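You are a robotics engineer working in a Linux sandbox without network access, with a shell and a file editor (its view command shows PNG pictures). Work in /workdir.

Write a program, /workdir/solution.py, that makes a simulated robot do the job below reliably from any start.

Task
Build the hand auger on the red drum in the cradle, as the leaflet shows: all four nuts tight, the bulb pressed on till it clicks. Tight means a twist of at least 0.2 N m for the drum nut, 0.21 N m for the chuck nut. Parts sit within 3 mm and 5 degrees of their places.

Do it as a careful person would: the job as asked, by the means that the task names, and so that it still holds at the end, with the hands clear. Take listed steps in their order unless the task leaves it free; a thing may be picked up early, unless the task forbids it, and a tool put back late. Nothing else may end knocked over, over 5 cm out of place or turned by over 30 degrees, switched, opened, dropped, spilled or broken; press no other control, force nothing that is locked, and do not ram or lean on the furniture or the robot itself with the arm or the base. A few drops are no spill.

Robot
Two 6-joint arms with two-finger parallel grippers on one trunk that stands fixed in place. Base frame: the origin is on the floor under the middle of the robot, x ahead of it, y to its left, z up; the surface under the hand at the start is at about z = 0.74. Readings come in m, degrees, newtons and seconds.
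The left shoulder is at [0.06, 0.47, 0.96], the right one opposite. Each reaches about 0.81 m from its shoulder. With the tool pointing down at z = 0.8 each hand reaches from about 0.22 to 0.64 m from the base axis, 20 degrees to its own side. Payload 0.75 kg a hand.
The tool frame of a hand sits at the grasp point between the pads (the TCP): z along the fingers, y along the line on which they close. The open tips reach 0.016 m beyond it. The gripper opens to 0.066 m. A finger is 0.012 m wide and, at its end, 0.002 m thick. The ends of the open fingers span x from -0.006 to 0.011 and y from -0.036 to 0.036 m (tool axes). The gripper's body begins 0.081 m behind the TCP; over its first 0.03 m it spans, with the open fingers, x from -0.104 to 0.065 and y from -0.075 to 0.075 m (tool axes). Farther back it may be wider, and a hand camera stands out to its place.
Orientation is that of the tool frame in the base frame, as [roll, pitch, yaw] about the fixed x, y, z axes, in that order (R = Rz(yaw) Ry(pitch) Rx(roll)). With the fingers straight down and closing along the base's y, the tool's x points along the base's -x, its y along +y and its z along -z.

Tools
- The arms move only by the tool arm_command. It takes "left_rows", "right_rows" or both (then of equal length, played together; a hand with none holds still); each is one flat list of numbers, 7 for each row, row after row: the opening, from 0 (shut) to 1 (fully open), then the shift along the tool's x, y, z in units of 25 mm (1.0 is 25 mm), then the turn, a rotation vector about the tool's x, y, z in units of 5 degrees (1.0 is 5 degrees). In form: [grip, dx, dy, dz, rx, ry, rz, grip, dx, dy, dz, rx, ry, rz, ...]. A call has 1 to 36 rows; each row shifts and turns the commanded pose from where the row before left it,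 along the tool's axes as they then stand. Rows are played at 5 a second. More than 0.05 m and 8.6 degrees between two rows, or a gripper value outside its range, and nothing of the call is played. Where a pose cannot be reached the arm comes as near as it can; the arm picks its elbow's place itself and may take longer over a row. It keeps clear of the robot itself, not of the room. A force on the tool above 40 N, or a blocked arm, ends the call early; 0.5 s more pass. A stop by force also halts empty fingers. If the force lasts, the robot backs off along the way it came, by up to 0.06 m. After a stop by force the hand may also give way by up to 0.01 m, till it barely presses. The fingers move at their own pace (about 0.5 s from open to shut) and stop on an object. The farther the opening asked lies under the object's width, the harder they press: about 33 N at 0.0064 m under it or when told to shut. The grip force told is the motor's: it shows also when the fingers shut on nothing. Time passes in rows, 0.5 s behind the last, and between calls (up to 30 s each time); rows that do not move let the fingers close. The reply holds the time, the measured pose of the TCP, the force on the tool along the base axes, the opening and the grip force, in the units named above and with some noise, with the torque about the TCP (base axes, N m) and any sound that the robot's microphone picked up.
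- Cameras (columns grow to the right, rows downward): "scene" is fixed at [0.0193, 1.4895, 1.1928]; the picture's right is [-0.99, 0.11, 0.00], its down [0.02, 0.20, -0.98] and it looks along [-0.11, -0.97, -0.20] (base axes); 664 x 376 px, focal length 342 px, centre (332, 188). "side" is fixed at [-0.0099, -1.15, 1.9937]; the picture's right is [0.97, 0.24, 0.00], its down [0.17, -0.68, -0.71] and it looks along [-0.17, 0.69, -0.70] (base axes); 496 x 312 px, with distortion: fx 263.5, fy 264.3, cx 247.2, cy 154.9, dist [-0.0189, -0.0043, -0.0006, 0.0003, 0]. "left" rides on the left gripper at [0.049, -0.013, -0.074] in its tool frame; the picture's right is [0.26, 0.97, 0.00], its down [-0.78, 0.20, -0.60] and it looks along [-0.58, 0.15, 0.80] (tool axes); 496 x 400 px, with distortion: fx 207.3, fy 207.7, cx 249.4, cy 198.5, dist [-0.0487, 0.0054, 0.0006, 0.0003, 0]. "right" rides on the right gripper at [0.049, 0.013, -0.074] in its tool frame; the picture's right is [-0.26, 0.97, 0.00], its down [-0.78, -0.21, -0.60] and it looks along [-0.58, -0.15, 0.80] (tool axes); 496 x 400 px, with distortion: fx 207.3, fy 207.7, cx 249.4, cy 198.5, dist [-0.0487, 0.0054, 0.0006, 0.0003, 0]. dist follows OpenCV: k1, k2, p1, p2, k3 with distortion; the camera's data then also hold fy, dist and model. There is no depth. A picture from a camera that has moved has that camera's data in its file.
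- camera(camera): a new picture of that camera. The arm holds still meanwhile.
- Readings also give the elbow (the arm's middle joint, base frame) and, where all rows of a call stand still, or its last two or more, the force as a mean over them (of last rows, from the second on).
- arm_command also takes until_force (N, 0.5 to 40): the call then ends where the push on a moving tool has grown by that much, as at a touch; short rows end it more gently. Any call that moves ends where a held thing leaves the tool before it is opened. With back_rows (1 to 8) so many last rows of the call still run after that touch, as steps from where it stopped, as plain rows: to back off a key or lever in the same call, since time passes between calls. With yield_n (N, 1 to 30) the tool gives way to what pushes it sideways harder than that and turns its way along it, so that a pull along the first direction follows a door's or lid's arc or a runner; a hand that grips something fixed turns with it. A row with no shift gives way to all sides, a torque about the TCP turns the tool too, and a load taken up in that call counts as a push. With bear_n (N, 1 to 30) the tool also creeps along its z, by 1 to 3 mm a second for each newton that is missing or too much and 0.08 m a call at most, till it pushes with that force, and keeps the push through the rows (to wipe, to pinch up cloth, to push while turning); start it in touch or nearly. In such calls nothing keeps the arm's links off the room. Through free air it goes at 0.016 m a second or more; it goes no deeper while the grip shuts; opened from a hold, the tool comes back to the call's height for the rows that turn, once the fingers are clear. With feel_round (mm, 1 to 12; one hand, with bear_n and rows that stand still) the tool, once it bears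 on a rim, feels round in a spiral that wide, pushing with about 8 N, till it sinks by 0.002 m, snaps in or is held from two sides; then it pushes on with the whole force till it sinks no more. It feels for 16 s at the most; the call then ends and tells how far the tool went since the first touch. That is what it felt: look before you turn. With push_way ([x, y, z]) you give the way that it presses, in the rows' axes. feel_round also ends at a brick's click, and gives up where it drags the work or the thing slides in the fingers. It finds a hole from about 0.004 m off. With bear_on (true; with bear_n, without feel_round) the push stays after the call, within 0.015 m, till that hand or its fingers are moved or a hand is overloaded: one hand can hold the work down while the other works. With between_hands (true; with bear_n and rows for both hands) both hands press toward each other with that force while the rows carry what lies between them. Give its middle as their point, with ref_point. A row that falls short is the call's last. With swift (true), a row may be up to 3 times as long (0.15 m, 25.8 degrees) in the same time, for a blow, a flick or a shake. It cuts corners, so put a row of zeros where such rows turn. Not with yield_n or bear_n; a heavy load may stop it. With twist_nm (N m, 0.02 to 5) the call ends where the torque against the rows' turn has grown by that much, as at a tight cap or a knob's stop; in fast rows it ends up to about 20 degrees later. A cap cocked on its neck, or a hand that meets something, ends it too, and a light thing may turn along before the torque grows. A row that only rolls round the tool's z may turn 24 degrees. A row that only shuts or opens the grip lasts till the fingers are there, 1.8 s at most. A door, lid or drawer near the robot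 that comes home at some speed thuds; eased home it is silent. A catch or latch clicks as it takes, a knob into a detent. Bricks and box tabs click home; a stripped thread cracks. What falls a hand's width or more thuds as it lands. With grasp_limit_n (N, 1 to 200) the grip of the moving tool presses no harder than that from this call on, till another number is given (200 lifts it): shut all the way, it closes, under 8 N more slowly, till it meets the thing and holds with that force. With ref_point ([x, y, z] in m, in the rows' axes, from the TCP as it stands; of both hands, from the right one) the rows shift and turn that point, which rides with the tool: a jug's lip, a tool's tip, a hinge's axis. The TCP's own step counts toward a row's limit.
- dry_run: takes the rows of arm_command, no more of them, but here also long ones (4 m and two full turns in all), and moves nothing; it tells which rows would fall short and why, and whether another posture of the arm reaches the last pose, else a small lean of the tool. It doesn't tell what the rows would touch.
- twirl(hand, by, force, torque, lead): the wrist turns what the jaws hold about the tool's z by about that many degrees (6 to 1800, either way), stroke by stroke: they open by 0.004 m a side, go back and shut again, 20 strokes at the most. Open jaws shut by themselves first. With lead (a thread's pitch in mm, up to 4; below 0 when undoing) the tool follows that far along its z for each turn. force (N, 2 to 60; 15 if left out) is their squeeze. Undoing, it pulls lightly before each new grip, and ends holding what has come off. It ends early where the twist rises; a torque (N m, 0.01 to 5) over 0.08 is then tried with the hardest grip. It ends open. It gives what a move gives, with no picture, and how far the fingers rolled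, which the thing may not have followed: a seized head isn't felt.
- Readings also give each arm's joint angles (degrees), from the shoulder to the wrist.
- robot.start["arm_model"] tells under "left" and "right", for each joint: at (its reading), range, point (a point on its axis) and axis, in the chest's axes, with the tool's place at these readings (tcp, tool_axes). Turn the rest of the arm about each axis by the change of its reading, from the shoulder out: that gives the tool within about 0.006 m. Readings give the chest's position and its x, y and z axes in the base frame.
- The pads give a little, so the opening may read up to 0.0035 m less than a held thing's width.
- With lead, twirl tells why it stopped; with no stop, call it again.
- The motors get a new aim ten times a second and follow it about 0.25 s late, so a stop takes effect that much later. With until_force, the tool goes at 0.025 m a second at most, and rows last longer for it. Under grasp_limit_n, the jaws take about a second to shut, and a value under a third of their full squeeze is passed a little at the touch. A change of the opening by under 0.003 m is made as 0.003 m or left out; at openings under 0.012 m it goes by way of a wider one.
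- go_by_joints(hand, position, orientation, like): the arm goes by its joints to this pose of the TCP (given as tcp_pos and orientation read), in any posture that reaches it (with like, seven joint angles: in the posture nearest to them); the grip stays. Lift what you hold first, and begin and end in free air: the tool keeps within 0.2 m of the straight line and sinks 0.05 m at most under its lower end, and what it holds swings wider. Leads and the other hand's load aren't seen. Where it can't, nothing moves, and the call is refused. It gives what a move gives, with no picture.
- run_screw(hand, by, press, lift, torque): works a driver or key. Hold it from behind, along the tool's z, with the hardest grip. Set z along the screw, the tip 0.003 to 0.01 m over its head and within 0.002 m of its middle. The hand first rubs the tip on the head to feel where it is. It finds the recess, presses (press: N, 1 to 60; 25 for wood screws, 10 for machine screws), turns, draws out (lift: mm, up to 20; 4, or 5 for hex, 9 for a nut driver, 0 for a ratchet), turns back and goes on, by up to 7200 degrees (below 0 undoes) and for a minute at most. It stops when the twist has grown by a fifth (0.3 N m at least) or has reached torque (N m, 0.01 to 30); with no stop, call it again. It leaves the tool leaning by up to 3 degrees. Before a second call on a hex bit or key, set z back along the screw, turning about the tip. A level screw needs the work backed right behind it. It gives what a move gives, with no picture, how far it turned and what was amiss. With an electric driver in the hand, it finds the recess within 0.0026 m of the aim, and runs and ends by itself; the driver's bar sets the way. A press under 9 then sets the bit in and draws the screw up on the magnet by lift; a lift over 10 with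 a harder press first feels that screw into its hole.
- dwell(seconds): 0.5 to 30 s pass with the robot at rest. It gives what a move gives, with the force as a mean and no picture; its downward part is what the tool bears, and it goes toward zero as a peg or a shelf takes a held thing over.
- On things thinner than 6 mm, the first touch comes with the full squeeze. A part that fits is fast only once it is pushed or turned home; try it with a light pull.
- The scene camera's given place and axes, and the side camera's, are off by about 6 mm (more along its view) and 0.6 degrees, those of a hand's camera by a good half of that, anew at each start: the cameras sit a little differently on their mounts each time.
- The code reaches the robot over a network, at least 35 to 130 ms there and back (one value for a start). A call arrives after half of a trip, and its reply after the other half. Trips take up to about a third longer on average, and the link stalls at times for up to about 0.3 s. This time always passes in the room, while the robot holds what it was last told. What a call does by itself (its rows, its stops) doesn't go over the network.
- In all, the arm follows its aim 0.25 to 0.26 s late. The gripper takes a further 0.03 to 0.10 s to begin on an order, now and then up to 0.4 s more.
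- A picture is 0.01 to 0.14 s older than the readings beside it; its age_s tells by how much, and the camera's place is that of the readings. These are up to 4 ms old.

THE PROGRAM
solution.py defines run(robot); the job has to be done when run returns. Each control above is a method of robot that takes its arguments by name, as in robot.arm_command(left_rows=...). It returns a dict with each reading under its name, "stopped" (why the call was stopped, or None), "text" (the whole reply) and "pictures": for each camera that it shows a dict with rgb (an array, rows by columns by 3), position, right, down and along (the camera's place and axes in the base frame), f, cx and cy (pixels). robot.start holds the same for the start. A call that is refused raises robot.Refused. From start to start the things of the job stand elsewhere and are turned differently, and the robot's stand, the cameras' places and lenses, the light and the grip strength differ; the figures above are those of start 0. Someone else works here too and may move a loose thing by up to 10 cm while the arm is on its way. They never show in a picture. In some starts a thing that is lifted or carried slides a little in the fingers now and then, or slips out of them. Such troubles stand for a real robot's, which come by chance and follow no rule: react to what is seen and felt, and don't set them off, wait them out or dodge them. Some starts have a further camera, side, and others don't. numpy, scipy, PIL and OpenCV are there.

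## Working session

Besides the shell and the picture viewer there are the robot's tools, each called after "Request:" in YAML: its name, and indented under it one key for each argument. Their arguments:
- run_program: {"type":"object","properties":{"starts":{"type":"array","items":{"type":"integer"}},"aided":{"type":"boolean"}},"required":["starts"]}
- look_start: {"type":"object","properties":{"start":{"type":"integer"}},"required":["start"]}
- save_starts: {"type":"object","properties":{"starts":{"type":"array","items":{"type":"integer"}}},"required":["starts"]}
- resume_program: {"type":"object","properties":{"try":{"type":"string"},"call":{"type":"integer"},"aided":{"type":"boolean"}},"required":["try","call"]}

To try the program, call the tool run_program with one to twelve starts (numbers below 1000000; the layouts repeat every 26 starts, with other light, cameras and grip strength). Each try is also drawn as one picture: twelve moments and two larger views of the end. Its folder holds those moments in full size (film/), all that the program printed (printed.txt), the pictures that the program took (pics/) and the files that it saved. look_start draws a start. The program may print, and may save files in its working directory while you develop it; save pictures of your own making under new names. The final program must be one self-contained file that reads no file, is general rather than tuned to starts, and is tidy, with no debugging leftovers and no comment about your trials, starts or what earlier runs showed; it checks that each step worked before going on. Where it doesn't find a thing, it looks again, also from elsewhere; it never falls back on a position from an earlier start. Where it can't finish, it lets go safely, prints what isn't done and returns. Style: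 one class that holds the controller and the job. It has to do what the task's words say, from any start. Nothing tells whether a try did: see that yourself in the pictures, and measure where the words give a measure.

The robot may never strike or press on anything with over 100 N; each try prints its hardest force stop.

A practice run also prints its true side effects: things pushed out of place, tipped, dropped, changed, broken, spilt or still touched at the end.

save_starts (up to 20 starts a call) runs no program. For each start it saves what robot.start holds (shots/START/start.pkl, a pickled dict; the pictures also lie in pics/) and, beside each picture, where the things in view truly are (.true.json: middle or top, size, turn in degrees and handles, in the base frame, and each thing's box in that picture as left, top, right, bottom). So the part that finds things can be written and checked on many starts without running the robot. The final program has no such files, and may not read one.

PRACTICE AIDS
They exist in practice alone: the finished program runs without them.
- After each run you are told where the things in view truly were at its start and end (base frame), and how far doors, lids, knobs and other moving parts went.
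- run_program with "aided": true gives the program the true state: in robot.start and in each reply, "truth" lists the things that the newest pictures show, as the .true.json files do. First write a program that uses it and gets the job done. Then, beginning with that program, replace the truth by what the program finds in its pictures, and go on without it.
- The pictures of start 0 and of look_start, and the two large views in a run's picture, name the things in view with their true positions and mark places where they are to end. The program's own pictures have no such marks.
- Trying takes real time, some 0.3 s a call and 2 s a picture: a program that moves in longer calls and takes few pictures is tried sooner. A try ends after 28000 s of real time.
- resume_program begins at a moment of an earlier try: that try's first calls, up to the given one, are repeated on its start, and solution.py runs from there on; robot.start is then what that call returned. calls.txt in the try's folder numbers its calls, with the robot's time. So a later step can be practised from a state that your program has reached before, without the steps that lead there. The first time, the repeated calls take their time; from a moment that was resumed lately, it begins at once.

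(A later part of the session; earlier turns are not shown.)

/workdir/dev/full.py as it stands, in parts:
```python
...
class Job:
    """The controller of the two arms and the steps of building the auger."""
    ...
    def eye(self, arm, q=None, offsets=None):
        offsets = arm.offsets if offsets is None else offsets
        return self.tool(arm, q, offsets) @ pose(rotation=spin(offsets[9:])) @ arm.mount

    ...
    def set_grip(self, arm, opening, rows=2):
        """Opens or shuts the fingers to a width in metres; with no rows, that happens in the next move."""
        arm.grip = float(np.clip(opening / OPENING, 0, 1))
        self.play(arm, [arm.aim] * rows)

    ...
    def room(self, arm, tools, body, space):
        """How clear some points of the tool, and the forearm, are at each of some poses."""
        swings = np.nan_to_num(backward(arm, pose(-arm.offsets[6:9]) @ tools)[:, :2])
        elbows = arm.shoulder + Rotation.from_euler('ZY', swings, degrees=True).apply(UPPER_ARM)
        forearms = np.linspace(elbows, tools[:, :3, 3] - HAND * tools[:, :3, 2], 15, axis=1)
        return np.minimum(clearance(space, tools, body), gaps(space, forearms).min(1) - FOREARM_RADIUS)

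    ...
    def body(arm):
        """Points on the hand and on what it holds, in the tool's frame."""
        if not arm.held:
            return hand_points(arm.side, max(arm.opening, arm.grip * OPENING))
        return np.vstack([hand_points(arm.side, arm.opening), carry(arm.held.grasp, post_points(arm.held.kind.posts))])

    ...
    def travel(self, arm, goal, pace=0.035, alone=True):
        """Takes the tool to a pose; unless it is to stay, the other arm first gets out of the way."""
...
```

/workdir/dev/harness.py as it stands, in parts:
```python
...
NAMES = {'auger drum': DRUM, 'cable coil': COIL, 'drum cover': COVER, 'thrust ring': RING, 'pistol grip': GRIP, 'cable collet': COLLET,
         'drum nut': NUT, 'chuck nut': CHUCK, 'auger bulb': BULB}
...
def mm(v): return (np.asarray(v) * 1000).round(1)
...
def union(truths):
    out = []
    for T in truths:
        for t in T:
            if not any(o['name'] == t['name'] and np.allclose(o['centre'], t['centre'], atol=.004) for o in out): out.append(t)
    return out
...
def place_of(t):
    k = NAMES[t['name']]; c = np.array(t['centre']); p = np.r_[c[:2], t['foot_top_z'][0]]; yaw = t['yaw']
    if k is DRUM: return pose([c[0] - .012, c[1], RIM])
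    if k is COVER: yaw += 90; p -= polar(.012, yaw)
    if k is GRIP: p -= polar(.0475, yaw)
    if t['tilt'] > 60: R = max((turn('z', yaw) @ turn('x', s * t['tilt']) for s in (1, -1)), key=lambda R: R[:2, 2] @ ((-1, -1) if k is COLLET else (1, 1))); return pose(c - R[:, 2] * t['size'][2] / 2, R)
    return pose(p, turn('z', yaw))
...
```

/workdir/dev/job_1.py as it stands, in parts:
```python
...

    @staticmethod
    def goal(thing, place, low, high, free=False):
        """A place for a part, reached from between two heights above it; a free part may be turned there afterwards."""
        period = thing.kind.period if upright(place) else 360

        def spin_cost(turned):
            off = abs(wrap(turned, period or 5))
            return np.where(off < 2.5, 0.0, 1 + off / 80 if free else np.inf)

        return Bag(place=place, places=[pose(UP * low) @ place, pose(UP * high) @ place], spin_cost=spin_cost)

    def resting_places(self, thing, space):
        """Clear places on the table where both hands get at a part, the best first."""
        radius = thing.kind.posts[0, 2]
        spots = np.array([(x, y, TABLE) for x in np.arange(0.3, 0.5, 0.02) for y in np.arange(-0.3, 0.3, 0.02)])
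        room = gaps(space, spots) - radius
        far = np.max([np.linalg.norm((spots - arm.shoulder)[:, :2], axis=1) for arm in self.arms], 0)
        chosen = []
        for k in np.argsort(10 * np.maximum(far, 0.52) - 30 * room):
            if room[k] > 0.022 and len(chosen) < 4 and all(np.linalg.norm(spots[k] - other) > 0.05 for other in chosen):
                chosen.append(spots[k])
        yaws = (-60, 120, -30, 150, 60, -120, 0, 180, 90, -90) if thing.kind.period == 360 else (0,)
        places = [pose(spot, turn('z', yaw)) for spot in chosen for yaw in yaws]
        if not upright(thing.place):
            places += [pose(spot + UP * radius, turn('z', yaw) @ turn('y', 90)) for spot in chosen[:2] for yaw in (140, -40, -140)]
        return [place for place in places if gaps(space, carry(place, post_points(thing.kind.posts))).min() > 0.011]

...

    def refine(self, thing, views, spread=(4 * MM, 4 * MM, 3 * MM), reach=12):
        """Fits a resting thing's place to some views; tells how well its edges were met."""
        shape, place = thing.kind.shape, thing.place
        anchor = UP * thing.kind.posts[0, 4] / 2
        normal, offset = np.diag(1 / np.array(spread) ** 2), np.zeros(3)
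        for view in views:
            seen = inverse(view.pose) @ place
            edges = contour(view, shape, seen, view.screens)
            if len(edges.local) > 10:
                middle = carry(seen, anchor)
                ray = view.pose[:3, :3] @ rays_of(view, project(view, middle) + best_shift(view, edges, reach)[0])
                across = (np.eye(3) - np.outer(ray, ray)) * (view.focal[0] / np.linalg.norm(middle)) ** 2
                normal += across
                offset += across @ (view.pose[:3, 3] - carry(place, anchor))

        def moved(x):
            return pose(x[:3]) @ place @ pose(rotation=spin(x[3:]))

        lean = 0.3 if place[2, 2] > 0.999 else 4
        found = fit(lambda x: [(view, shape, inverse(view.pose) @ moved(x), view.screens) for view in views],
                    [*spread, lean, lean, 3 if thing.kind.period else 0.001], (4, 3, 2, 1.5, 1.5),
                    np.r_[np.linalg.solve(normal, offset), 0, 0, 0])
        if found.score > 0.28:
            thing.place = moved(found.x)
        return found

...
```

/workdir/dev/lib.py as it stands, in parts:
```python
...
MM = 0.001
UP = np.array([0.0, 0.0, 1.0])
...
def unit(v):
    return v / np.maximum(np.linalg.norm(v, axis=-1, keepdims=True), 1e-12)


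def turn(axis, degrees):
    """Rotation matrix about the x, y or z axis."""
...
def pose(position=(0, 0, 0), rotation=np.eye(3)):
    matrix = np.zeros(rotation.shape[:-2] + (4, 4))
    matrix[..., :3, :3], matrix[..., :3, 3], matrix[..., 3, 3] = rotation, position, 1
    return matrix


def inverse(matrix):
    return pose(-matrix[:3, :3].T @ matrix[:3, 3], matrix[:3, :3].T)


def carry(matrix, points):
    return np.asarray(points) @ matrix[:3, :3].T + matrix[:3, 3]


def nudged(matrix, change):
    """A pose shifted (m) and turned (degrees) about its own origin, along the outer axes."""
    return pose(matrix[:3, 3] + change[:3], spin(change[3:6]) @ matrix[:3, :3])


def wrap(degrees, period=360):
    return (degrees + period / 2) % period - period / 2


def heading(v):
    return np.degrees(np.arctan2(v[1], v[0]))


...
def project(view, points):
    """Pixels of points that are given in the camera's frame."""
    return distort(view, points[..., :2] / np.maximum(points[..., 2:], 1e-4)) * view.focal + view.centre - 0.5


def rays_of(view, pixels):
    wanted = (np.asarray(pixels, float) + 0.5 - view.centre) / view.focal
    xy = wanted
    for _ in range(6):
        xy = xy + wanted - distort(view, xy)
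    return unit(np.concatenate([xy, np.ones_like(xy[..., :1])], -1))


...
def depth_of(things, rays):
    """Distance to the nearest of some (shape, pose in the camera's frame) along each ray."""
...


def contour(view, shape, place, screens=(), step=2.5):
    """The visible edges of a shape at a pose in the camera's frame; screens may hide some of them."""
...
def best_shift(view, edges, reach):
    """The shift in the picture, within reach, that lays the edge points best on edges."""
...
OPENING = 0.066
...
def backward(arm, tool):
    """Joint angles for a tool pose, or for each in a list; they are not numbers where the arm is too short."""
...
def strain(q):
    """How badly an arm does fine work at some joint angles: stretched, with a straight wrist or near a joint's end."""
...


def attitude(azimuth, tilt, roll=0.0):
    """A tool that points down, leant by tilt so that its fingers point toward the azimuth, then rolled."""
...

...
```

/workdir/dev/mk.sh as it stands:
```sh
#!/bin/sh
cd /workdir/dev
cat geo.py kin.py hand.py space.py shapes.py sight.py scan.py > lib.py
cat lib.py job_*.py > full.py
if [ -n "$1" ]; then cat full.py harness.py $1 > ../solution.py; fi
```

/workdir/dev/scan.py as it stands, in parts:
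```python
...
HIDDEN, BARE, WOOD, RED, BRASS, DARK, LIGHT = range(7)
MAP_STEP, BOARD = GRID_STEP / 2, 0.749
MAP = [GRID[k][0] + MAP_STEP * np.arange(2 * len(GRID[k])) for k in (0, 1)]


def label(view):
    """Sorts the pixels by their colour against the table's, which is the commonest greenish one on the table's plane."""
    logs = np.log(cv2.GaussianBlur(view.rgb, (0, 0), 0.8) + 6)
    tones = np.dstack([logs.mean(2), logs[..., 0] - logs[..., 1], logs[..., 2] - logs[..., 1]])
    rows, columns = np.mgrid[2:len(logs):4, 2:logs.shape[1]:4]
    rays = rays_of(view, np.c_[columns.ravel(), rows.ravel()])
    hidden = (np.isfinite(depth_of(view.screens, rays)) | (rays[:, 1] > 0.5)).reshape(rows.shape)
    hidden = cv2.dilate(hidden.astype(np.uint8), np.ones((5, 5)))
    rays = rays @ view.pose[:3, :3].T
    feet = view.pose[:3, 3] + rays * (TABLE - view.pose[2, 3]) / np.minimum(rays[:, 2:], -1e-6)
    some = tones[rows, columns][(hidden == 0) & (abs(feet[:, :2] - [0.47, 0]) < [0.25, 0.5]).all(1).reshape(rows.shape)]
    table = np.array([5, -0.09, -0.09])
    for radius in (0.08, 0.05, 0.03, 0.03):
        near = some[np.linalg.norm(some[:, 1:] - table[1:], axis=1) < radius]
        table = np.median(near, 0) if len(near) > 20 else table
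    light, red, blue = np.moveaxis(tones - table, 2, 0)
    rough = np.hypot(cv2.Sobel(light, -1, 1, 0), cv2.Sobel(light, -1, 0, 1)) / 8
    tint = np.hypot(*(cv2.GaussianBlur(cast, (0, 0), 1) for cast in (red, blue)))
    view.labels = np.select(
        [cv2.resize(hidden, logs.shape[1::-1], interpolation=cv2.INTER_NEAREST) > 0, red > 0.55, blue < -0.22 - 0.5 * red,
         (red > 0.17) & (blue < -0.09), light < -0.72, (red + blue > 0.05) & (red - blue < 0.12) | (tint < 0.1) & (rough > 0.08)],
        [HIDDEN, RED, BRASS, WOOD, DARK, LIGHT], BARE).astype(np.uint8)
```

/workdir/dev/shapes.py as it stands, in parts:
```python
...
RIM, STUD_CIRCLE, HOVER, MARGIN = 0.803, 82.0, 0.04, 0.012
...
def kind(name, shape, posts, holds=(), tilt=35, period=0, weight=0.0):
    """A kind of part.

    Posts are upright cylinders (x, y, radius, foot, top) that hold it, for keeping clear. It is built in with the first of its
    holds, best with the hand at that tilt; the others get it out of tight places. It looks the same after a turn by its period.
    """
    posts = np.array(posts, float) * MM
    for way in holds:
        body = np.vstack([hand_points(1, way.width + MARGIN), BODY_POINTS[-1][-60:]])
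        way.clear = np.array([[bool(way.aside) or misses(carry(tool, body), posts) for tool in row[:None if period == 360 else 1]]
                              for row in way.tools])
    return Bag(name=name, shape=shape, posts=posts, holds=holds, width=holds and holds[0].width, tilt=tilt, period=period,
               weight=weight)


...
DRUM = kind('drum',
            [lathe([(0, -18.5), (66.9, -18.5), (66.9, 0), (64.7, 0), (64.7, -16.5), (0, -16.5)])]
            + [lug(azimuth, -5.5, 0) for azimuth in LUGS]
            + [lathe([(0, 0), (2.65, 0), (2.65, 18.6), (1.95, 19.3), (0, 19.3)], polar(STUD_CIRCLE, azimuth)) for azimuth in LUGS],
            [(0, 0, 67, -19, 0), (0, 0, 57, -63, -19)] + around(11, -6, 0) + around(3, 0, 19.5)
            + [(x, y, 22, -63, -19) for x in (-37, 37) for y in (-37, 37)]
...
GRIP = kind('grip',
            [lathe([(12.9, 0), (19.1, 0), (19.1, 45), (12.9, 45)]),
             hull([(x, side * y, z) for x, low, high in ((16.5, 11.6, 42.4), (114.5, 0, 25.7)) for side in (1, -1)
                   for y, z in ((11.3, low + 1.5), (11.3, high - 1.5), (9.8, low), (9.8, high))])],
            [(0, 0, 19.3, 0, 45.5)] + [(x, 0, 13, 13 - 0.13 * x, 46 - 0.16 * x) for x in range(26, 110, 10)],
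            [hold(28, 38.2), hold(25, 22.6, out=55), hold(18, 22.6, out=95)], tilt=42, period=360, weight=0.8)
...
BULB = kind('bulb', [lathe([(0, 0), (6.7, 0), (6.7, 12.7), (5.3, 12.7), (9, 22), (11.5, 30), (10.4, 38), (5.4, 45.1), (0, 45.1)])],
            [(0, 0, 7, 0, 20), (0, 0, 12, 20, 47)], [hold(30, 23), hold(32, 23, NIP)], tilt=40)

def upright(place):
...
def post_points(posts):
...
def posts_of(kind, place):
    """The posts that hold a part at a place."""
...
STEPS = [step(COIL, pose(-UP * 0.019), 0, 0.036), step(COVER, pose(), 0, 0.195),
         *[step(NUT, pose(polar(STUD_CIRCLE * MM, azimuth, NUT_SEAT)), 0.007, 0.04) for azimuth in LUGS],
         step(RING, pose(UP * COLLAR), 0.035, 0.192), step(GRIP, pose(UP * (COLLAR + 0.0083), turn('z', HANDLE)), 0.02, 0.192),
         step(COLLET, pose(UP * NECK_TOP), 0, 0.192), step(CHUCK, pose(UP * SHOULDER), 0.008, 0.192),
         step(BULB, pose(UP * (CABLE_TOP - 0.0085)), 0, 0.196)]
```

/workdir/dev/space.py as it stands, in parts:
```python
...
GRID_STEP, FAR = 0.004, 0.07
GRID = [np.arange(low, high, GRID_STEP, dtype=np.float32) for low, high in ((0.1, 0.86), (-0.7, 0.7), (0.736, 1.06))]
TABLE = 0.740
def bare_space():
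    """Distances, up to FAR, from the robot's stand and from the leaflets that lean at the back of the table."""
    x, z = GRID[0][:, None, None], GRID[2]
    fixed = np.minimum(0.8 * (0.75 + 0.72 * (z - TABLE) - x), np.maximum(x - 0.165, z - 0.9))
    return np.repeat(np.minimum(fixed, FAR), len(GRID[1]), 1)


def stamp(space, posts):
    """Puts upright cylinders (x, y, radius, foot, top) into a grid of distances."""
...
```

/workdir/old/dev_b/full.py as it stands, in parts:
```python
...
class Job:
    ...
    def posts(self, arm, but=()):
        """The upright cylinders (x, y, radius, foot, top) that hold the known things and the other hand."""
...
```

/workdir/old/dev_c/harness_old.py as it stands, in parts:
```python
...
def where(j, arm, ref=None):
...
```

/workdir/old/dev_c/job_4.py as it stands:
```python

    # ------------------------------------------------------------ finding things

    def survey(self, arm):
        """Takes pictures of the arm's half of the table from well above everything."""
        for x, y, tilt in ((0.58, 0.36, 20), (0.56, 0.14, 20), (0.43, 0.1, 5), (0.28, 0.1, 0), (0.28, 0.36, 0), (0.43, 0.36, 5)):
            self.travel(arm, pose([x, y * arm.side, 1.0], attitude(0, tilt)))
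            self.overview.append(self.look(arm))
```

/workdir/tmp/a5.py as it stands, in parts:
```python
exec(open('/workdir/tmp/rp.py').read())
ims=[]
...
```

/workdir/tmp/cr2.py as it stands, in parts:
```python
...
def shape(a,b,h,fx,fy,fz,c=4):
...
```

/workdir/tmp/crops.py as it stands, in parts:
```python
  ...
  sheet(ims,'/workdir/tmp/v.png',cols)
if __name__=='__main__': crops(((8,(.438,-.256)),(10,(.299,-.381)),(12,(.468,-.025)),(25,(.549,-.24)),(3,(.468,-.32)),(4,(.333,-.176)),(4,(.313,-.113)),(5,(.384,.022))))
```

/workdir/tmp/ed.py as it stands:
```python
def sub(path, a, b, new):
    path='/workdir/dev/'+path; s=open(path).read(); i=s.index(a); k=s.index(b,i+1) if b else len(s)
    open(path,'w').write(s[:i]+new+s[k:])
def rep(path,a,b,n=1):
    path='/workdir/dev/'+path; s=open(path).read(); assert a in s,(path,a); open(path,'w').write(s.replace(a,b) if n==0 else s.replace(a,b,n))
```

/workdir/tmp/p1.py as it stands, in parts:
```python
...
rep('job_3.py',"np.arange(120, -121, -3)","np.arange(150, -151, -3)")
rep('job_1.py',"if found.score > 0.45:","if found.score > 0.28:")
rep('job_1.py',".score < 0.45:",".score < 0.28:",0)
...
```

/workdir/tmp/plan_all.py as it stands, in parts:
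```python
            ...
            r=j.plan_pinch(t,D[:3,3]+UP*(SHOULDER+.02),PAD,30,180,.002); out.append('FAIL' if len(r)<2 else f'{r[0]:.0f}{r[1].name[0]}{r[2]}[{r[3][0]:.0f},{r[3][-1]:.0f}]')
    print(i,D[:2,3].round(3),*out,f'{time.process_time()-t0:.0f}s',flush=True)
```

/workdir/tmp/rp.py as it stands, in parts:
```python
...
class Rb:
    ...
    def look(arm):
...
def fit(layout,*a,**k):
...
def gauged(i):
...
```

View /workdir/tmp/v.png

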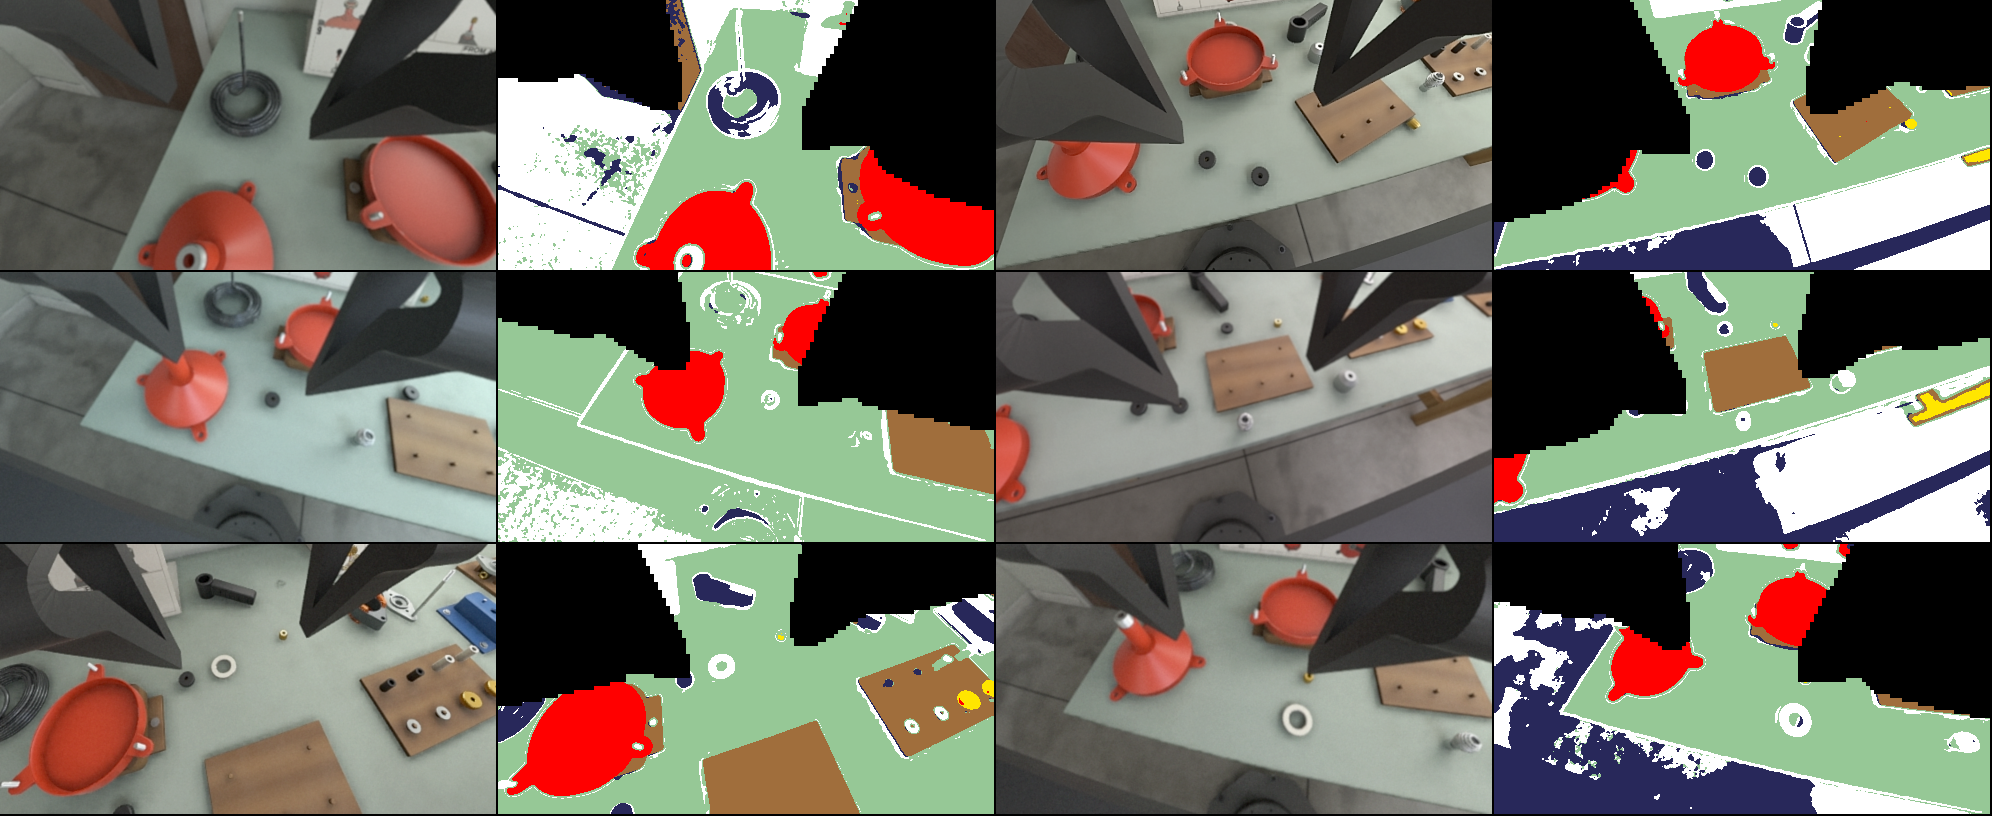

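```bash
cd /workdir; cat > tmp/p2.py <<'EOF'
from ed import *
rep('scan.py',"""MAP_STEP, BOARD = GRID_STEP / 2, 0.749
MAP = [GRID[k][0] + MAP_STEP * np.arange(2 * len(GRID[k])) for k in (0, 1)]
""","""COLOURS = {name: np.array(weights, np.float32) for names, weights in [
    (('drum', 'cover'), (0, 0, 0, 1, 0, 0, 0)), (('coil', 'grip', 'nut'), (0, 0, 0, 0, 0, 1, 0.45)),
    (('collet',), (0, 0, 0.6, 0.3, 1, 0.25, 0)), (('ring', 'chuck'), (0, 0, 0, 0, 0, 0.2, 1)),
    (('bulb',), (0, 0, 0, 0, 0, 0.6, 1))] for name in names}
BOARD = 0.749
SPOTS = np.stack(np.meshgrid(GRID[0], GRID[1], [np.float32(0)], indexing='ij'), -1)[:, :, 0]
""")
rep('scan.py',"< [0.25, 0.5]).all(1)","< [0.22, 0.36]).all(1)")
rep('scan.py',"""    table = np.array([5, -0.09, -0.09])
    for radius in (0.08, 0.05, 0.03, 0.03):
""","""    some = some[(abs(some[:, 1:] + 0.08) < 0.17).all(1)]
    table = np.array([5, -0.08, -0.08])
    if len(some) > 20:
        table = np.median(some[np.argsort(some[:, 1:].sum(1) - 0.05 * some[:, 0])[:len(some) // 3]], 0)
    for radius in (0.03, 0.03, 0.03):
""")
open('/workdir/dev/scan.py','a').write('''

def votes(views, height):
    """How many of the views see each spot of a level with each label."""
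    counts = np.zeros(SPOTS.shape[:2] + (7,), np.float32)
    for view in views:
        points = carry(inverse(view.pose).astype(np.float32), SPOTS + np.float32([0, 0, height]))
        pixels = np.where(points[..., 2:] > 0.4 * np.linalg.norm(points, axis=2, keepdims=True), project(view, points), -9)
        counts += np.eye(7, dtype=np.float32)[cv2.remap(view.labels, pixels.astype(np.float32), None, cv2.INTER_NEAREST)]
    counts[..., HIDDEN] = 0
    return counts


def silhouette(view, kind, place):
    """The window of a picture that holds a part, and the part's pixels in it; None if it is out of view."""
    seen = inverse(view.pose) @ place
    points = carry(seen, post_points(kind.posts))
    corners = project(view, points[points[:, 2] > 0.4 * np.linalg.norm(points, axis=1)])
    if len(corners):
        low, high = np.maximum(corners.min(0) - 8, 0).astype(int), np.minimum(corners.max(0) + 8, view.labels.shape[::-1]).astype(int)
        stride = 1 + (high - low).max() // 70
        if (high - low).min() > 8:
            window = slice(low[1], high[1], stride), slice(low[0], high[0], stride)
            rows, columns = np.mgrid[window]
            hits = np.isfinite(depth_of([(kind.shape, seen)], rays_of(view, np.c_[columns.ravel(), rows.ravel()])))
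            return Bag(window=window, inside=hits.reshape(rows.shape).astype(np.uint8), stride=stride)
    return None


def grown(shown, pixels):
    size = 2 * int(np.ceil(pixels / shown.stride)) + 1
    return cv2.dilate(shown.inside, cv2.getStructuringElement(cv2.MORPH_ELLIPSE, (size, size))) > 0


def likeness(view, kind, place):
    """How much more a part's outline has its colours than a band around it, the share of it in sight, and how bare it is."""
    shown = silhouette(view, kind, place)
    if shown is None:
        return 0.0, 0.0, 0.0
    labels = view.labels[shown.window]
    inside, band = labels[(shown.inside > 0) & (labels != HIDDEN)], labels[grown(shown, 5) & ~grown(shown, 2) & (labels != HIDDEN)]
    if len(inside) < 12 or len(band) < 6:
        return 0.0, 0.0, 0.0
    edge = np.r_[shown.inside[[0, -1]].ravel(), shown.inside[:, [0, -1]].ravel()].mean()
    share = len(inside) / shown.inside.sum() * max(1 - 4 * edge, 0)
    return COLOURS[kind.name][inside].mean() - COLOURS[kind.name][band].mean(), share, np.mean(inside == BARE)


def blank(view, kind, place):
    """Hides the pixels that a part accounts for."""
    shown = silhouette(view, kind, place)
    if shown:
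        box = tuple(slice(part.start, part.stop) for part in shown.window)
        labels = view.labels[box]
        covered = cv2.resize(grown(shown, 2.5).astype(np.uint8), labels.shape[::-1], interpolation=cv2.INTER_NEAREST) > 0
        labels[covered & ((COLOURS[kind.name][labels] > 0.4) | (labels == LIGHT))] = HIDDEN


def rests(kind, toppled):
    """The poses in which a part stands, or else may lie, on a level at the origin."""
    if not toppled:
        return [pose(rotation=turn('z', yaw)) for yaw in np.arange(0, kind.period or 1, 10)]
    top = kind.posts[:, 4].max()
    if kind is GRIP:
        ways = [turn('z', yaw) @ turn('x', roll) for yaw in range(0, 360, 10) for roll in (90, -90, 180)]
    else:
        ways = [turn('z', yaw) @ turn('y', 76 if kind is BULB else 90) for yaw in range(0, 360, 30)] + [turn('x', 180)]
    return [pose(-(way @ UP * top / 2) * [1, 1, 0] - UP * (post_points(kind.posts) @ way[2]).min(), way) for way in ways]


def candidates(views, kind, toppled, allowed):
    """The places where a part's outline from above best fits the spots that have its colours, the best first."""
    levels, scores, foot = {}, [], RIM if kind is DRUM else TABLE
    poses = rests(kind, toppled)
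    reach = int(np.linalg.norm(post_points(kind.posts)[:, :2], axis=1).max() / GRID_STEP) + (12 if toppled else 5)
    cells = np.mgrid[-reach:reach + 1, -reach:reach + 1, :1][..., 0].reshape(3, -1).T * GRID_STEP
    for rest in poses:
        height = round(foot + carry(rest, UP * kind.posts[0, 3:].mean())[2] + 0.002, 3)
        if height not in levels:
            counts = votes(views, height)
            levels[height] = (counts @ COLOURS[kind.name] / (counts.sum(2) + 0.3)) ** 2
        inside = np.isfinite(depth_of([(kind.shape, pose(-UP * 3) @ rest)], unit(cells - UP * 3))).reshape(2 * reach + 1, -1)
        band = (distance_transform_edt(~inside) < 3.2) & ~inside
        scores.append(cv2.filter2D(levels[height], -1, inside / inside.sum() - band / band.sum()) * allowed)
    best, way = np.max(scores, 0), np.argmax(scores, 0)
    peaks = np.argwhere((best == cv2.dilate(best, np.ones((7, 7)))) & (best > max(0.3 * best.max(), 0.03)))
    peaks = sorted(map(tuple, peaks), key=lambda peak: -best[peak])
    return [pose(SPOTS[peak] + UP * foot) @ poses[way[peak]] for peak in peaks]


def table_top(counts):
    """The spots within the table's outline, and those on a board."""
    seen = counts.sum(2) + 0.3
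    bare = cv2.morphologyEx((counts[..., BARE] / seen > 0.6).astype(np.uint8), cv2.MORPH_OPEN, np.ones((5, 5)))
    count, pieces, stats, _ = cv2.connectedComponentsWithStats(bare)
    near = np.bincount(pieces[(abs(SPOTS[..., :2] - [0.47, 0]) < [0.2, 0.3]).all(2)], minlength=count)
    bare &= near[pieces] > 0
    wood = (counts[..., WOOD] / seen > 0.6).astype(np.uint8)
    boards = cv2.findContours(cv2.morphologyEx(wood, cv2.MORPH_OPEN, np.ones((7, 7))), cv2.RETR_EXTERNAL, cv2.CHAIN_APPROX_SIMPLE)[0]
    table = cv2.fillConvexPoly(np.zeros_like(bare), cv2.convexHull(cv2.findNonZero(bare)), 1) if bare.any() else bare
    return table > 0, (cv2.fillPoly(np.zeros_like(bare), [cv2.convexHull(board) for board in boards], 1) > 0) & (table > 0)


def clutter_of(views, allowed, boards):
    """A grid of distances from the boards and from whatever else the views cannot see past; that is taken to taper upward."""
    solid, tops = allowed.copy(), np.zeros(allowed.shape, np.float32)
    for height in TABLE + np.arange(0.008, 0.1, 0.008):
        counts = votes(views, height)
        solid &= counts[..., RED:].sum(2) > 5 * counts[..., BARE:RED].sum(2) + 1
        tops[solid] = height + 0.006 if height < TABLE + 0.09 else 1.05
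    solid = cv2.morphologyEx((tops > 0).astype(np.uint8), cv2.MORPH_OPEN, np.ones((2, 2))) > 0
    tops = np.maximum(np.minimum(tops, TABLE + 0.035 + 1.3 * GRID_STEP * distance_transform_edt(solid)) * solid, BOARD * boards)
    space = bare_space()
    for top in np.r_[BOARD, TABLE + np.arange(0.014, 0.06, 0.008), TABLE + np.arange(0.07, 0.3, 0.025)]:
        if (tops >= top - 0.004).any():
            aside = (distance_transform_edt(tops < top - 0.004) - 0.5) * GRID_STEP
            np.minimum(space, np.maximum(aside[..., None], GRID[2] - top).astype(np.float32), out=space)
    return space
''')
rep('shapes.py',"[(0, 0, 7, 0, 20), (0, 0, 12, 20, 47)]","[(0, 0, 12, 20, 47), (0, 0, 7, 0, 20)]")
rep('space.py','''    """Distances, up to FAR, from the robot's stand and from the leaflets that lean at the back of the table."""
    x, z = GRID[0][:, None, None], GRID[2]
    fixed = np.minimum(0.8 * (0.75 + 0.72 * (z - TABLE) - x), np.maximum(x - 0.165, z - 0.9))
    return np.repeat(np.minimum(fixed, FAR), len(GRID[1]), 1)
''','''    """Distances, up to FAR, from the robot's stand."""
    return np.repeat(np.minimum(np.maximum(GRID[0][:, None, None] - 0.165, GRID[2] - 0.9), FAR), len(GRID[1]), 1)
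''')
sub('job_1.py',"    def refine(","    @staticmethod\n    def regrasped",'''    @staticmethod
    def refine(kind, place, views, spread=(4 * MM, 4 * MM, 3 * MM), reach=12):
        """Fits a resting thing's place to the edges in some views."""
        anchor = UP * kind.posts[0, 3:].mean()
        normal, offset = np.diag(1 / np.array(spread) ** 2), np.zeros(3)
        for view in views:
            seen = inverse(view.pose) @ place
            edges = contour(view, kind.shape, seen, view.screens)
            if len(edges.local) > 10:
                middle = carry(seen, anchor)
                ray = view.pose[:3, :3] @ rays_of(view, project(view, middle) + best_shift(view, edges, reach)[0])
                across = (np.eye(3) - np.outer(ray, ray)) * (view.focal[0] / np.linalg.norm(middle)) ** 2
                normal += across
                offset += across @ (view.pose[:3, 3] - carry(place, anchor))

        def moved(x):
            return nudged(place @ pose(anchor), x) @ pose(-anchor)

        lean = 0.3 if upright(place) else 3
        found = fit(lambda x: [(view, kind.shape, inverse(view.pose) @ moved(x), view.screens) for view in views],
                    [*spread, lean, lean, 0.001 if abs(place[2, 2]) > 0.95 and not kind.period else 4 + 2 * lean],
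                    (4, 3, 2, 1.5, 1.5), np.r_[np.linalg.solve(normal, offset), 0, 0, 0])
        found.place = moved(found.x)
        return found

''')
open('/workdir/dev/job_4.py','w').write('''
    # ------------------------------------------------------------ finding things

    def sweep(self, arm, shift):
        """Pictures of the arm's half of the table from well above everything."""
        views, space = [], self.space(arm)
        self.set_grip(arm, OPENING, 0)
        for x, y, tilt in ((0.5, 0.34, 15), (0.49, 0.11, 18), (0.4, 0.09, 0), (0.28, 0.09, 0), (0.28, 0.34, 0), (0.4, 0.34, 0)):
            tools = np.array([pose([x - back, (y + shift) * arm.side, z], attitude(0, tilt))
                              for z in (1.0, 1.03, 1.06) for back in (0, 0.02, 0.04)])
            costs = strain(backward(arm, tools)) + 100 * (self.room(arm, tools, self.body(arm), space) < 0.025)
            if costs.min() < 2:
                self.travel(arm, tools[np.argmax(costs < 2)])
                views.append(self.look(arm))
        return views

    def weigh(self, kind, place, views):
        """Fits a guess at a part's place to the views that show it best, and rates the outcome by colours and edges."""
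        shares = np.array([likeness(view, kind, place)[1] for view in views])
        near = [np.linalg.norm(view.pose[:3, 3] - place[:3, 3]) for view in views]
        chosen = [views[k] for k in np.argsort(near - shares)[:4] if shares[k] > 0.5 * shares.max()]
        if not chosen:
            return Bag(rating=0.0, place=place)
        found = self.refine(kind, place, chosen, reach=4)
        colours, shares, _ = np.array([likeness(view, kind, found.place) for view in chosen]).T
        found.rating = 0.6 * colours @ shares / (shares.sum() + 0.1) + 0.4 * found.score
        found.colour = colours @ shares / (shares.sum() + 0.1)
        return found

    def spot(self, kind, views, allowed, boards):
        """The best rated place of a part of some kind; it is tried lying down too unless it clearly stands."""
        best = Bag(rating=0.0)
        for toppled in (False, True) if kind.posts[0, 2] < 0.02 else (False,):
            for place in candidates(views, kind, toppled, allowed)[:3]:
                raised = boards[tuple(np.searchsorted(GRID[k][:-1], place[k, 3]) for k in (0, 1))]
                found = self.weigh(kind, pose(UP * (BOARD - TABLE) * raised) @ place, views)
                found.rating -= 0.04 * toppled
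                self.cands.append((kind.name, toppled, found))
                best = max(best, found, key=lambda result: result.rating)
        return best

    def locate(self, views):
        """Finds the loose parts and the clutter in some views; tells the parts that were not found."""
        for view in views:
            view.pose = self.eye(view.arm, view.q)
            label(view)
        self.table, boards = table_top(votes(views, TABLE + 0.004))
        fixed = [thing for thing in self.things if thing.seat is not None]
        allowed = self.table & (stamp(bare_space(), np.vstack([posts_of(thing.kind, thing.place) for thing in fixed]))[..., 2] > 0)
        for view, thing in product(views, fixed):
            blank(view, thing.kind, thing.place)
        missing, self.things = [], fixed
        for thing in sorted((part for part in self.parts if part.seat is None), key=lambda part: -part.kind.bulk):
            found = self.spot(thing.kind, views, allowed & (abs(SPOTS[..., 1]) < 0.56), boards)
            thing.rating = found.rating
            if found.rating < 0.3:
                missing.append(thing)
                continue
            thing.place = found.place
            self.things.append(thing)
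            for view in views:
                blank(view, thing.kind, thing.place)
        taken = stamp(bare_space(), np.vstack([posts_of(thing.kind, thing.place) for thing in self.things]))[..., :8].min(2) < 0.006
        self.clutter = clutter_of(views, self.table & ~taken, boards & ~taken)
        return missing
''')
rep('shapes.py',"weight=weight)","weight=weight, bulk=posts[0, 2] + 0.02 * (period == 360))")
EOF
cd tmp; python3 p2.py; cd ..; dev/mk.sh; cat > tmp/loc.py <<'EOF'
exec(open('/workdir/tmp/rp.py').read())
def setup(i):
    V,d=gauged(i); j=Job.__new__(Job); vars(j).update(d); j.cands=[]
    j.drum=Bag(kind=DRUM,place=d['drum'].place,seat=np.eye(4)); j.things=[j.drum]; j.parts=[Bag(kind=s.kind,step=s,seat=None,place=None) for s in STEPS]
    V=[v for v in V if v.tag=='survey']; return j,V
def truths(i,V):
    T=union([v.truth for v in V][::-1]); return [(NAMES[t['name']],place_of(t)) for t in T if t['name'] in NAMES]
def middle(k,p): return carry(p,UP*k.posts[:,4].max()/2)
if __name__=='__main__':
  ims=[]
  for i in map(int,sys.argv[1:]):
    j,V=setup(i); t0=time.process_time(); miss=j.locate(V); T=truths(i,V); out=[]
    for t in j.parts:
        c=[p for k,p in T if k is t.kind]
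        if any(t is m for m in miss): out.append(f'{t.kind.name[:3]} MISSING {t.rating:.2f}'); continue
        p=min(c,key=lambda p:np.linalg.norm((p-t.place)[:3,3])) if c else np.eye(4); e=middle(t.kind,t.place)-middle(t.kind,p); ang=np.degrees(np.arccos(np.clip(p[:3,2]@t.place[:3,2],-1,1)))
        yaw=wrap(heading(t.place[:3,0])-heading(p[:3,0]),t.kind.period) if t.kind.period else 0
        rival=max([f.rating for n,_,f in j.cands if n==t.kind.name and min(np.linalg.norm(middle(t.kind,f.place)-middle(t.kind,q)) for q in c or [p])>.015],default=0)
        bad=np.linalg.norm(e)>.009 or ang>12 or abs(yaw)>6
        out.append(f'{t.kind.name[:3]} {t.rating*100:.0f}/{rival*100:.0f}'+(f' BAD{mm(e).round()} {ang:.0f} {yaw:.0f}' if bad else f' {np.linalg.norm(e)*1000:.0f}'))
    print(i,' | '.join(out),f'{time.process_time()-t0:.0f}s',flush=True)
    top=np.where(j.clutter<=0.0005,GRID[2]-TABLE,0).max(2); im=np.dstack([j.table*70+np.clip(top*8000,0,185),j.table*70+np.clip(top*3000,0,185),j.table*70+np.clip(top*1000,0,185)]).astype(np.uint8)
    im=np.ascontiguousarray(im)
    for t in j.things:
        for x,y,r,*_ in posts_of(t.kind,t.place): cv2.circle(im,(int((y+.7)/.004),int((x-.1)/.004)),int(r/.004),(0,0,255),1)
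    im=np.ascontiguousarray(im[::-1,::-1]); cv2.putText(im,str(i),(3,12),0,.45,(0,255,255)); cv2.imwrite(f'/workdir/tmp/map{i}.png',im)
EOF
(python3 tmp/loc.py 0 1 2 3 4 5 6 7 8 9 10 11 12 > tmp/o1.txt 2>&1 &  python3 tmp/loc.py 13 14 15 16 17 18 19 20 21 22 23 24 25 > tmp/o2.txt 2>&1; wait); cat tmp/o1.txt tmp/o2.txt
```

```text
0 coi 61/18 6 | cov 87/0 1 | nut 74/47 4 | nut 74/47 3 | nut 72/47 6 | rin 82/37 3 | gri 67/45 5 | col 78/37 4 | chu 68/42 6 | bul 72/48 6 16s
1 coi 61/19 6 | cov 86/0 6 | nut 83/45 5 | nut 82/45 5 | nut 81/45 5 | rin 76/46 4 | gri 59/51 BAD[-2. -1. -3.] 90 4 | col 69/38 6 | chu 64/51 5 | bul 87/46 4 16s
2 coi 59/21 3 | cov 79/0 6 | nut 87/46 3 | nut 85/46 2 | nut 81/46 3 | rin 88/45 4 | gri 44/36 BAD[ 4. -3.  1.] 91 -10 | col 80/39 3 | chu 64/49 BAD[-2.  1. -3.] 180 0 | bul 71/43 1 15s
3 coi 62/15 5 | cov 91/0 3 | nut 82/43 5 | nut 76/43 4 | nut 74/43 3 | rin 82/30 5 | gri 61/26 BAD[-1.  4. -6.] 90 0 | col 73/38 3 | chu 69/43 4 | bul 77/48 3 14s
4 coi 53/19 8 | cov 83/0 6 | nut 87/41 5 | nut 76/41 4 | nut 71/41 4 | rin 45/45 BAD[-124. -657.    1.] 0 0 | gri 42/35 BAD[ 6. -8. -4.] 90 -8 | col 70/29 5 | chu 74/42 5 | bul 72/42 4 13s
5 coi 69/24 4 | cov 89/0 3 | nut 90/42 3 | nut 85/42 2 | nut 85/42 2 | rin 82/51 2 | gri 70/44 BAD[ 3. -2. -2.] 89 -3 | col 78/40 1 | chu 65/42 1 | bul 48/42 2 14s
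6 coi 65/22 4 | cov 86/0 1 | nut 87/38 1 | nut 77/38 1 | nut 74/38 1 | rin 74/46 2 | gri 58/38 2 | col 67/32 1 | chu 61/48 2 | bul 66/39 2 13s
7 coi 54/24 7 | cov 85/0 6 | nut 80/53 7 | nut 78/53 6 | nut 77/53 5 | rin 72/49 8 | gri 60/54 BAD[-7. -1. -0.] 90 2 | col 71/37 7 | chu 77/40 6 | bul 85/45 6 14s
8 coi 59/20 6 | cov 92/0 2 | nut 75/43 2 | nut 72/43 5 | nut 65/43 5 | rin 75/46 1 | gri 47/38 BAD[ 9. -1. -2.] 88 -8 | col 67/34 BAD[5. 3. 0.] 90 0 | chu 69/45 5 | bul 69/47 4 16s
9 coi 59/15 5 | cov 89/0 3 | nut 91/45 2 | nut 86/45 1 | nut 72/45 3 | rin 71/46 2 | gri 46/41 BAD[ 3. -3. -1.] 90 -9 | col 77/34 1 | chu 67/48 1 | bul 73/49 2 14s
10 coi 67/0 6 | cov 73/0 4 | nut 84/47 2 | nut 80/47 5 | nut 77/47 2 | rin 70/38 4 | gri 52/36 BAD[ 1.  7. -3.] 89 -4 | col 61/37 BAD[ 4.  4. -2.] 90 0 | chu 70/33 4 | bul 87/41 3 12s
11 coi 67/17 8 | cov 87/0 5 | nut 95/47 8 | nut 83/47 BAD[ 9.  2. -0.] 0 0 | nut 80/47 BAD[ 8.  4. -2.] 0 0 | rin 85/48 9 | gri 71/52 BAD[ 9.  3. -3.] 88 -4 | col 78/35 8 | chu 61/49 7 | bul 83/46 8 14s
12 coi 47/21 BAD[ 3.  8. -6.] 0 0 | cov 88/0 4 | nut 88/45 4 | nut 88/45 4 | nut 56/45 BAD[ 2.  3. -6.] 77 0 | rin 75/47 4 | gri 65/42 BAD[-1.  7. -2.] 88 5 | col 81/54 4 | chu 74/44 3 | bul 79/47 4 14s
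13 coi 45/10 7 | cov 75/0 4 | nut 64/41 5 | nut 69/41 3 | nut 62/41 2 | rin 76/52 2 | gri 48/28 BAD[-1. -1. -5.] 90 -5 | col 71/46 3 | chu 59/41 BAD[-0.  0. -3.] 179 0 | bul 66/43 2 14s
14 coi 64/23 BAD[ 5. -7. -4.] 0 0 | cov 88/0 6 | nut 82/42 5 | nut 80/42 5 | nut 78/42 3 | rin 80/43 7 | gri 53/45 BAD[-8. -4. -4.] 87 -6 | col 66/37 6 | chu 69/47 5 | bul 74/50 8 15s
15 coi 57/20 3 | cov 87/0 2 | nut 90/46 3 | nut 85/46 2 | nut 82/46 3 | rin 85/41 2 | gri 53/41 BAD[ 7. -1.  1.] 90 -8 | col 69/37 3 | chu 60/43 2 | bul 68/48 2 16s
16 coi 66/14 6 | cov 65/0 4 | nut 74/41 6 | nut 72/41 5 | nut 68/41 7 | rin 75/37 3 | gri 85/54 6 | col 74/29 5 | chu 67/42 4 | bul 82/47 3 13s
17 coi 67/17 7 | cov 90/0 5 | nut 91/44 7 | nut 82/44 7 | nut 79/44 5 | rin 82/47 4 | gri 59/46 BAD[ 8.  4. -2.] 90 7 | col 74/32 7 | chu 59/46 6 | bul 80/44 7 12s
18 coi 66/22 6 | cov 87/0 5 | nut 83/44 4 | nut 83/44 2 | nut 79/44 3 | rin 83/50 4 | gri 60/46 BAD[ 1. -5. -4.] 88 -6 | col 67/36 3 | chu 66/44 4 | bul 69/47 3 15s
19 coi 57/27 4 | cov 85/0 3 | nut 91/40 3 | nut 89/40 4 | nut 79/40 BAD[2. 0. 1.] 180 0 | rin 78/34 2 | gri 52/40 BAD[ 6.  2. -3.] 90 -8 | col 48/37 7 | chu 58/45 4 | bul 80/45 4 12s
20 coi 61/17 9 | cov 79/0 5 | nut 82/40 5 | nut 81/40 8 | nut 71/40 7 | rin 81/31 8 | gri 50/38 BAD[ 0. -0. -5.] 89 -8 | col 65/36 9 | chu 67/37 BAD[-5. -4. -3.] 179 0 | bul 70/44 4 12s
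21 coi 61/15 4 | cov 77/0 4 | nut 80/44 2 | nut 76/44 1 | nut 76/44 4 | rin 70/45 4 | gri 46/40 BAD[ 4. -8. -2.] 93 -8 | col 59/41 2 | chu 67/47 2 | bul 74/48 2 15s
22 coi 59/20 BAD[ 5.  4. -6.] 0 0 | cov 73/0 2 | nut 74/44 6 | nut 68/44 7 | nut 67/44 8 | rin 73/48 5 | gri 61/50 BAD[ 9.  2. -3.] 90 7 | col 74/31 5 | chu 58/43 BAD[ 6.  5. -4.] 179 0 | bul 66/44 7 17s
23 coi 54/17 5 | cov 89/0 5 | nut 84/44 3 | nut 83/44 3 | nut 77/44 3 | rin 85/43 4 | gri 72/44 4 | col 71/33 4 | chu 57/38 5 | bul 71/44 4 12s
24 coi 63/26 BAD[ 7. -7. -3.] 0 0 | cov 87/0 8 | nut 75/41 BAD[-0. -9. -2.] 0 0 | nut 73/41 6 | nut 64/41 6 | rin 81/32 7 | gri 71/46 7 | col 78/33 7 | chu 67/39 5 | bul 78/45 4 12s
25 coi 67/23 5 | cov 82/0 2 | nut 75/41 4 | nut 72/41 3 | nut 70/41 3 | rin 81/38 3 | gri 58/42 BAD[ 4.  6. -1.] 89 1 | col 61/34 4 | chu 49/43 BAD[1. 3. 1.] 90 0 | bul 76/47 5 16s
```

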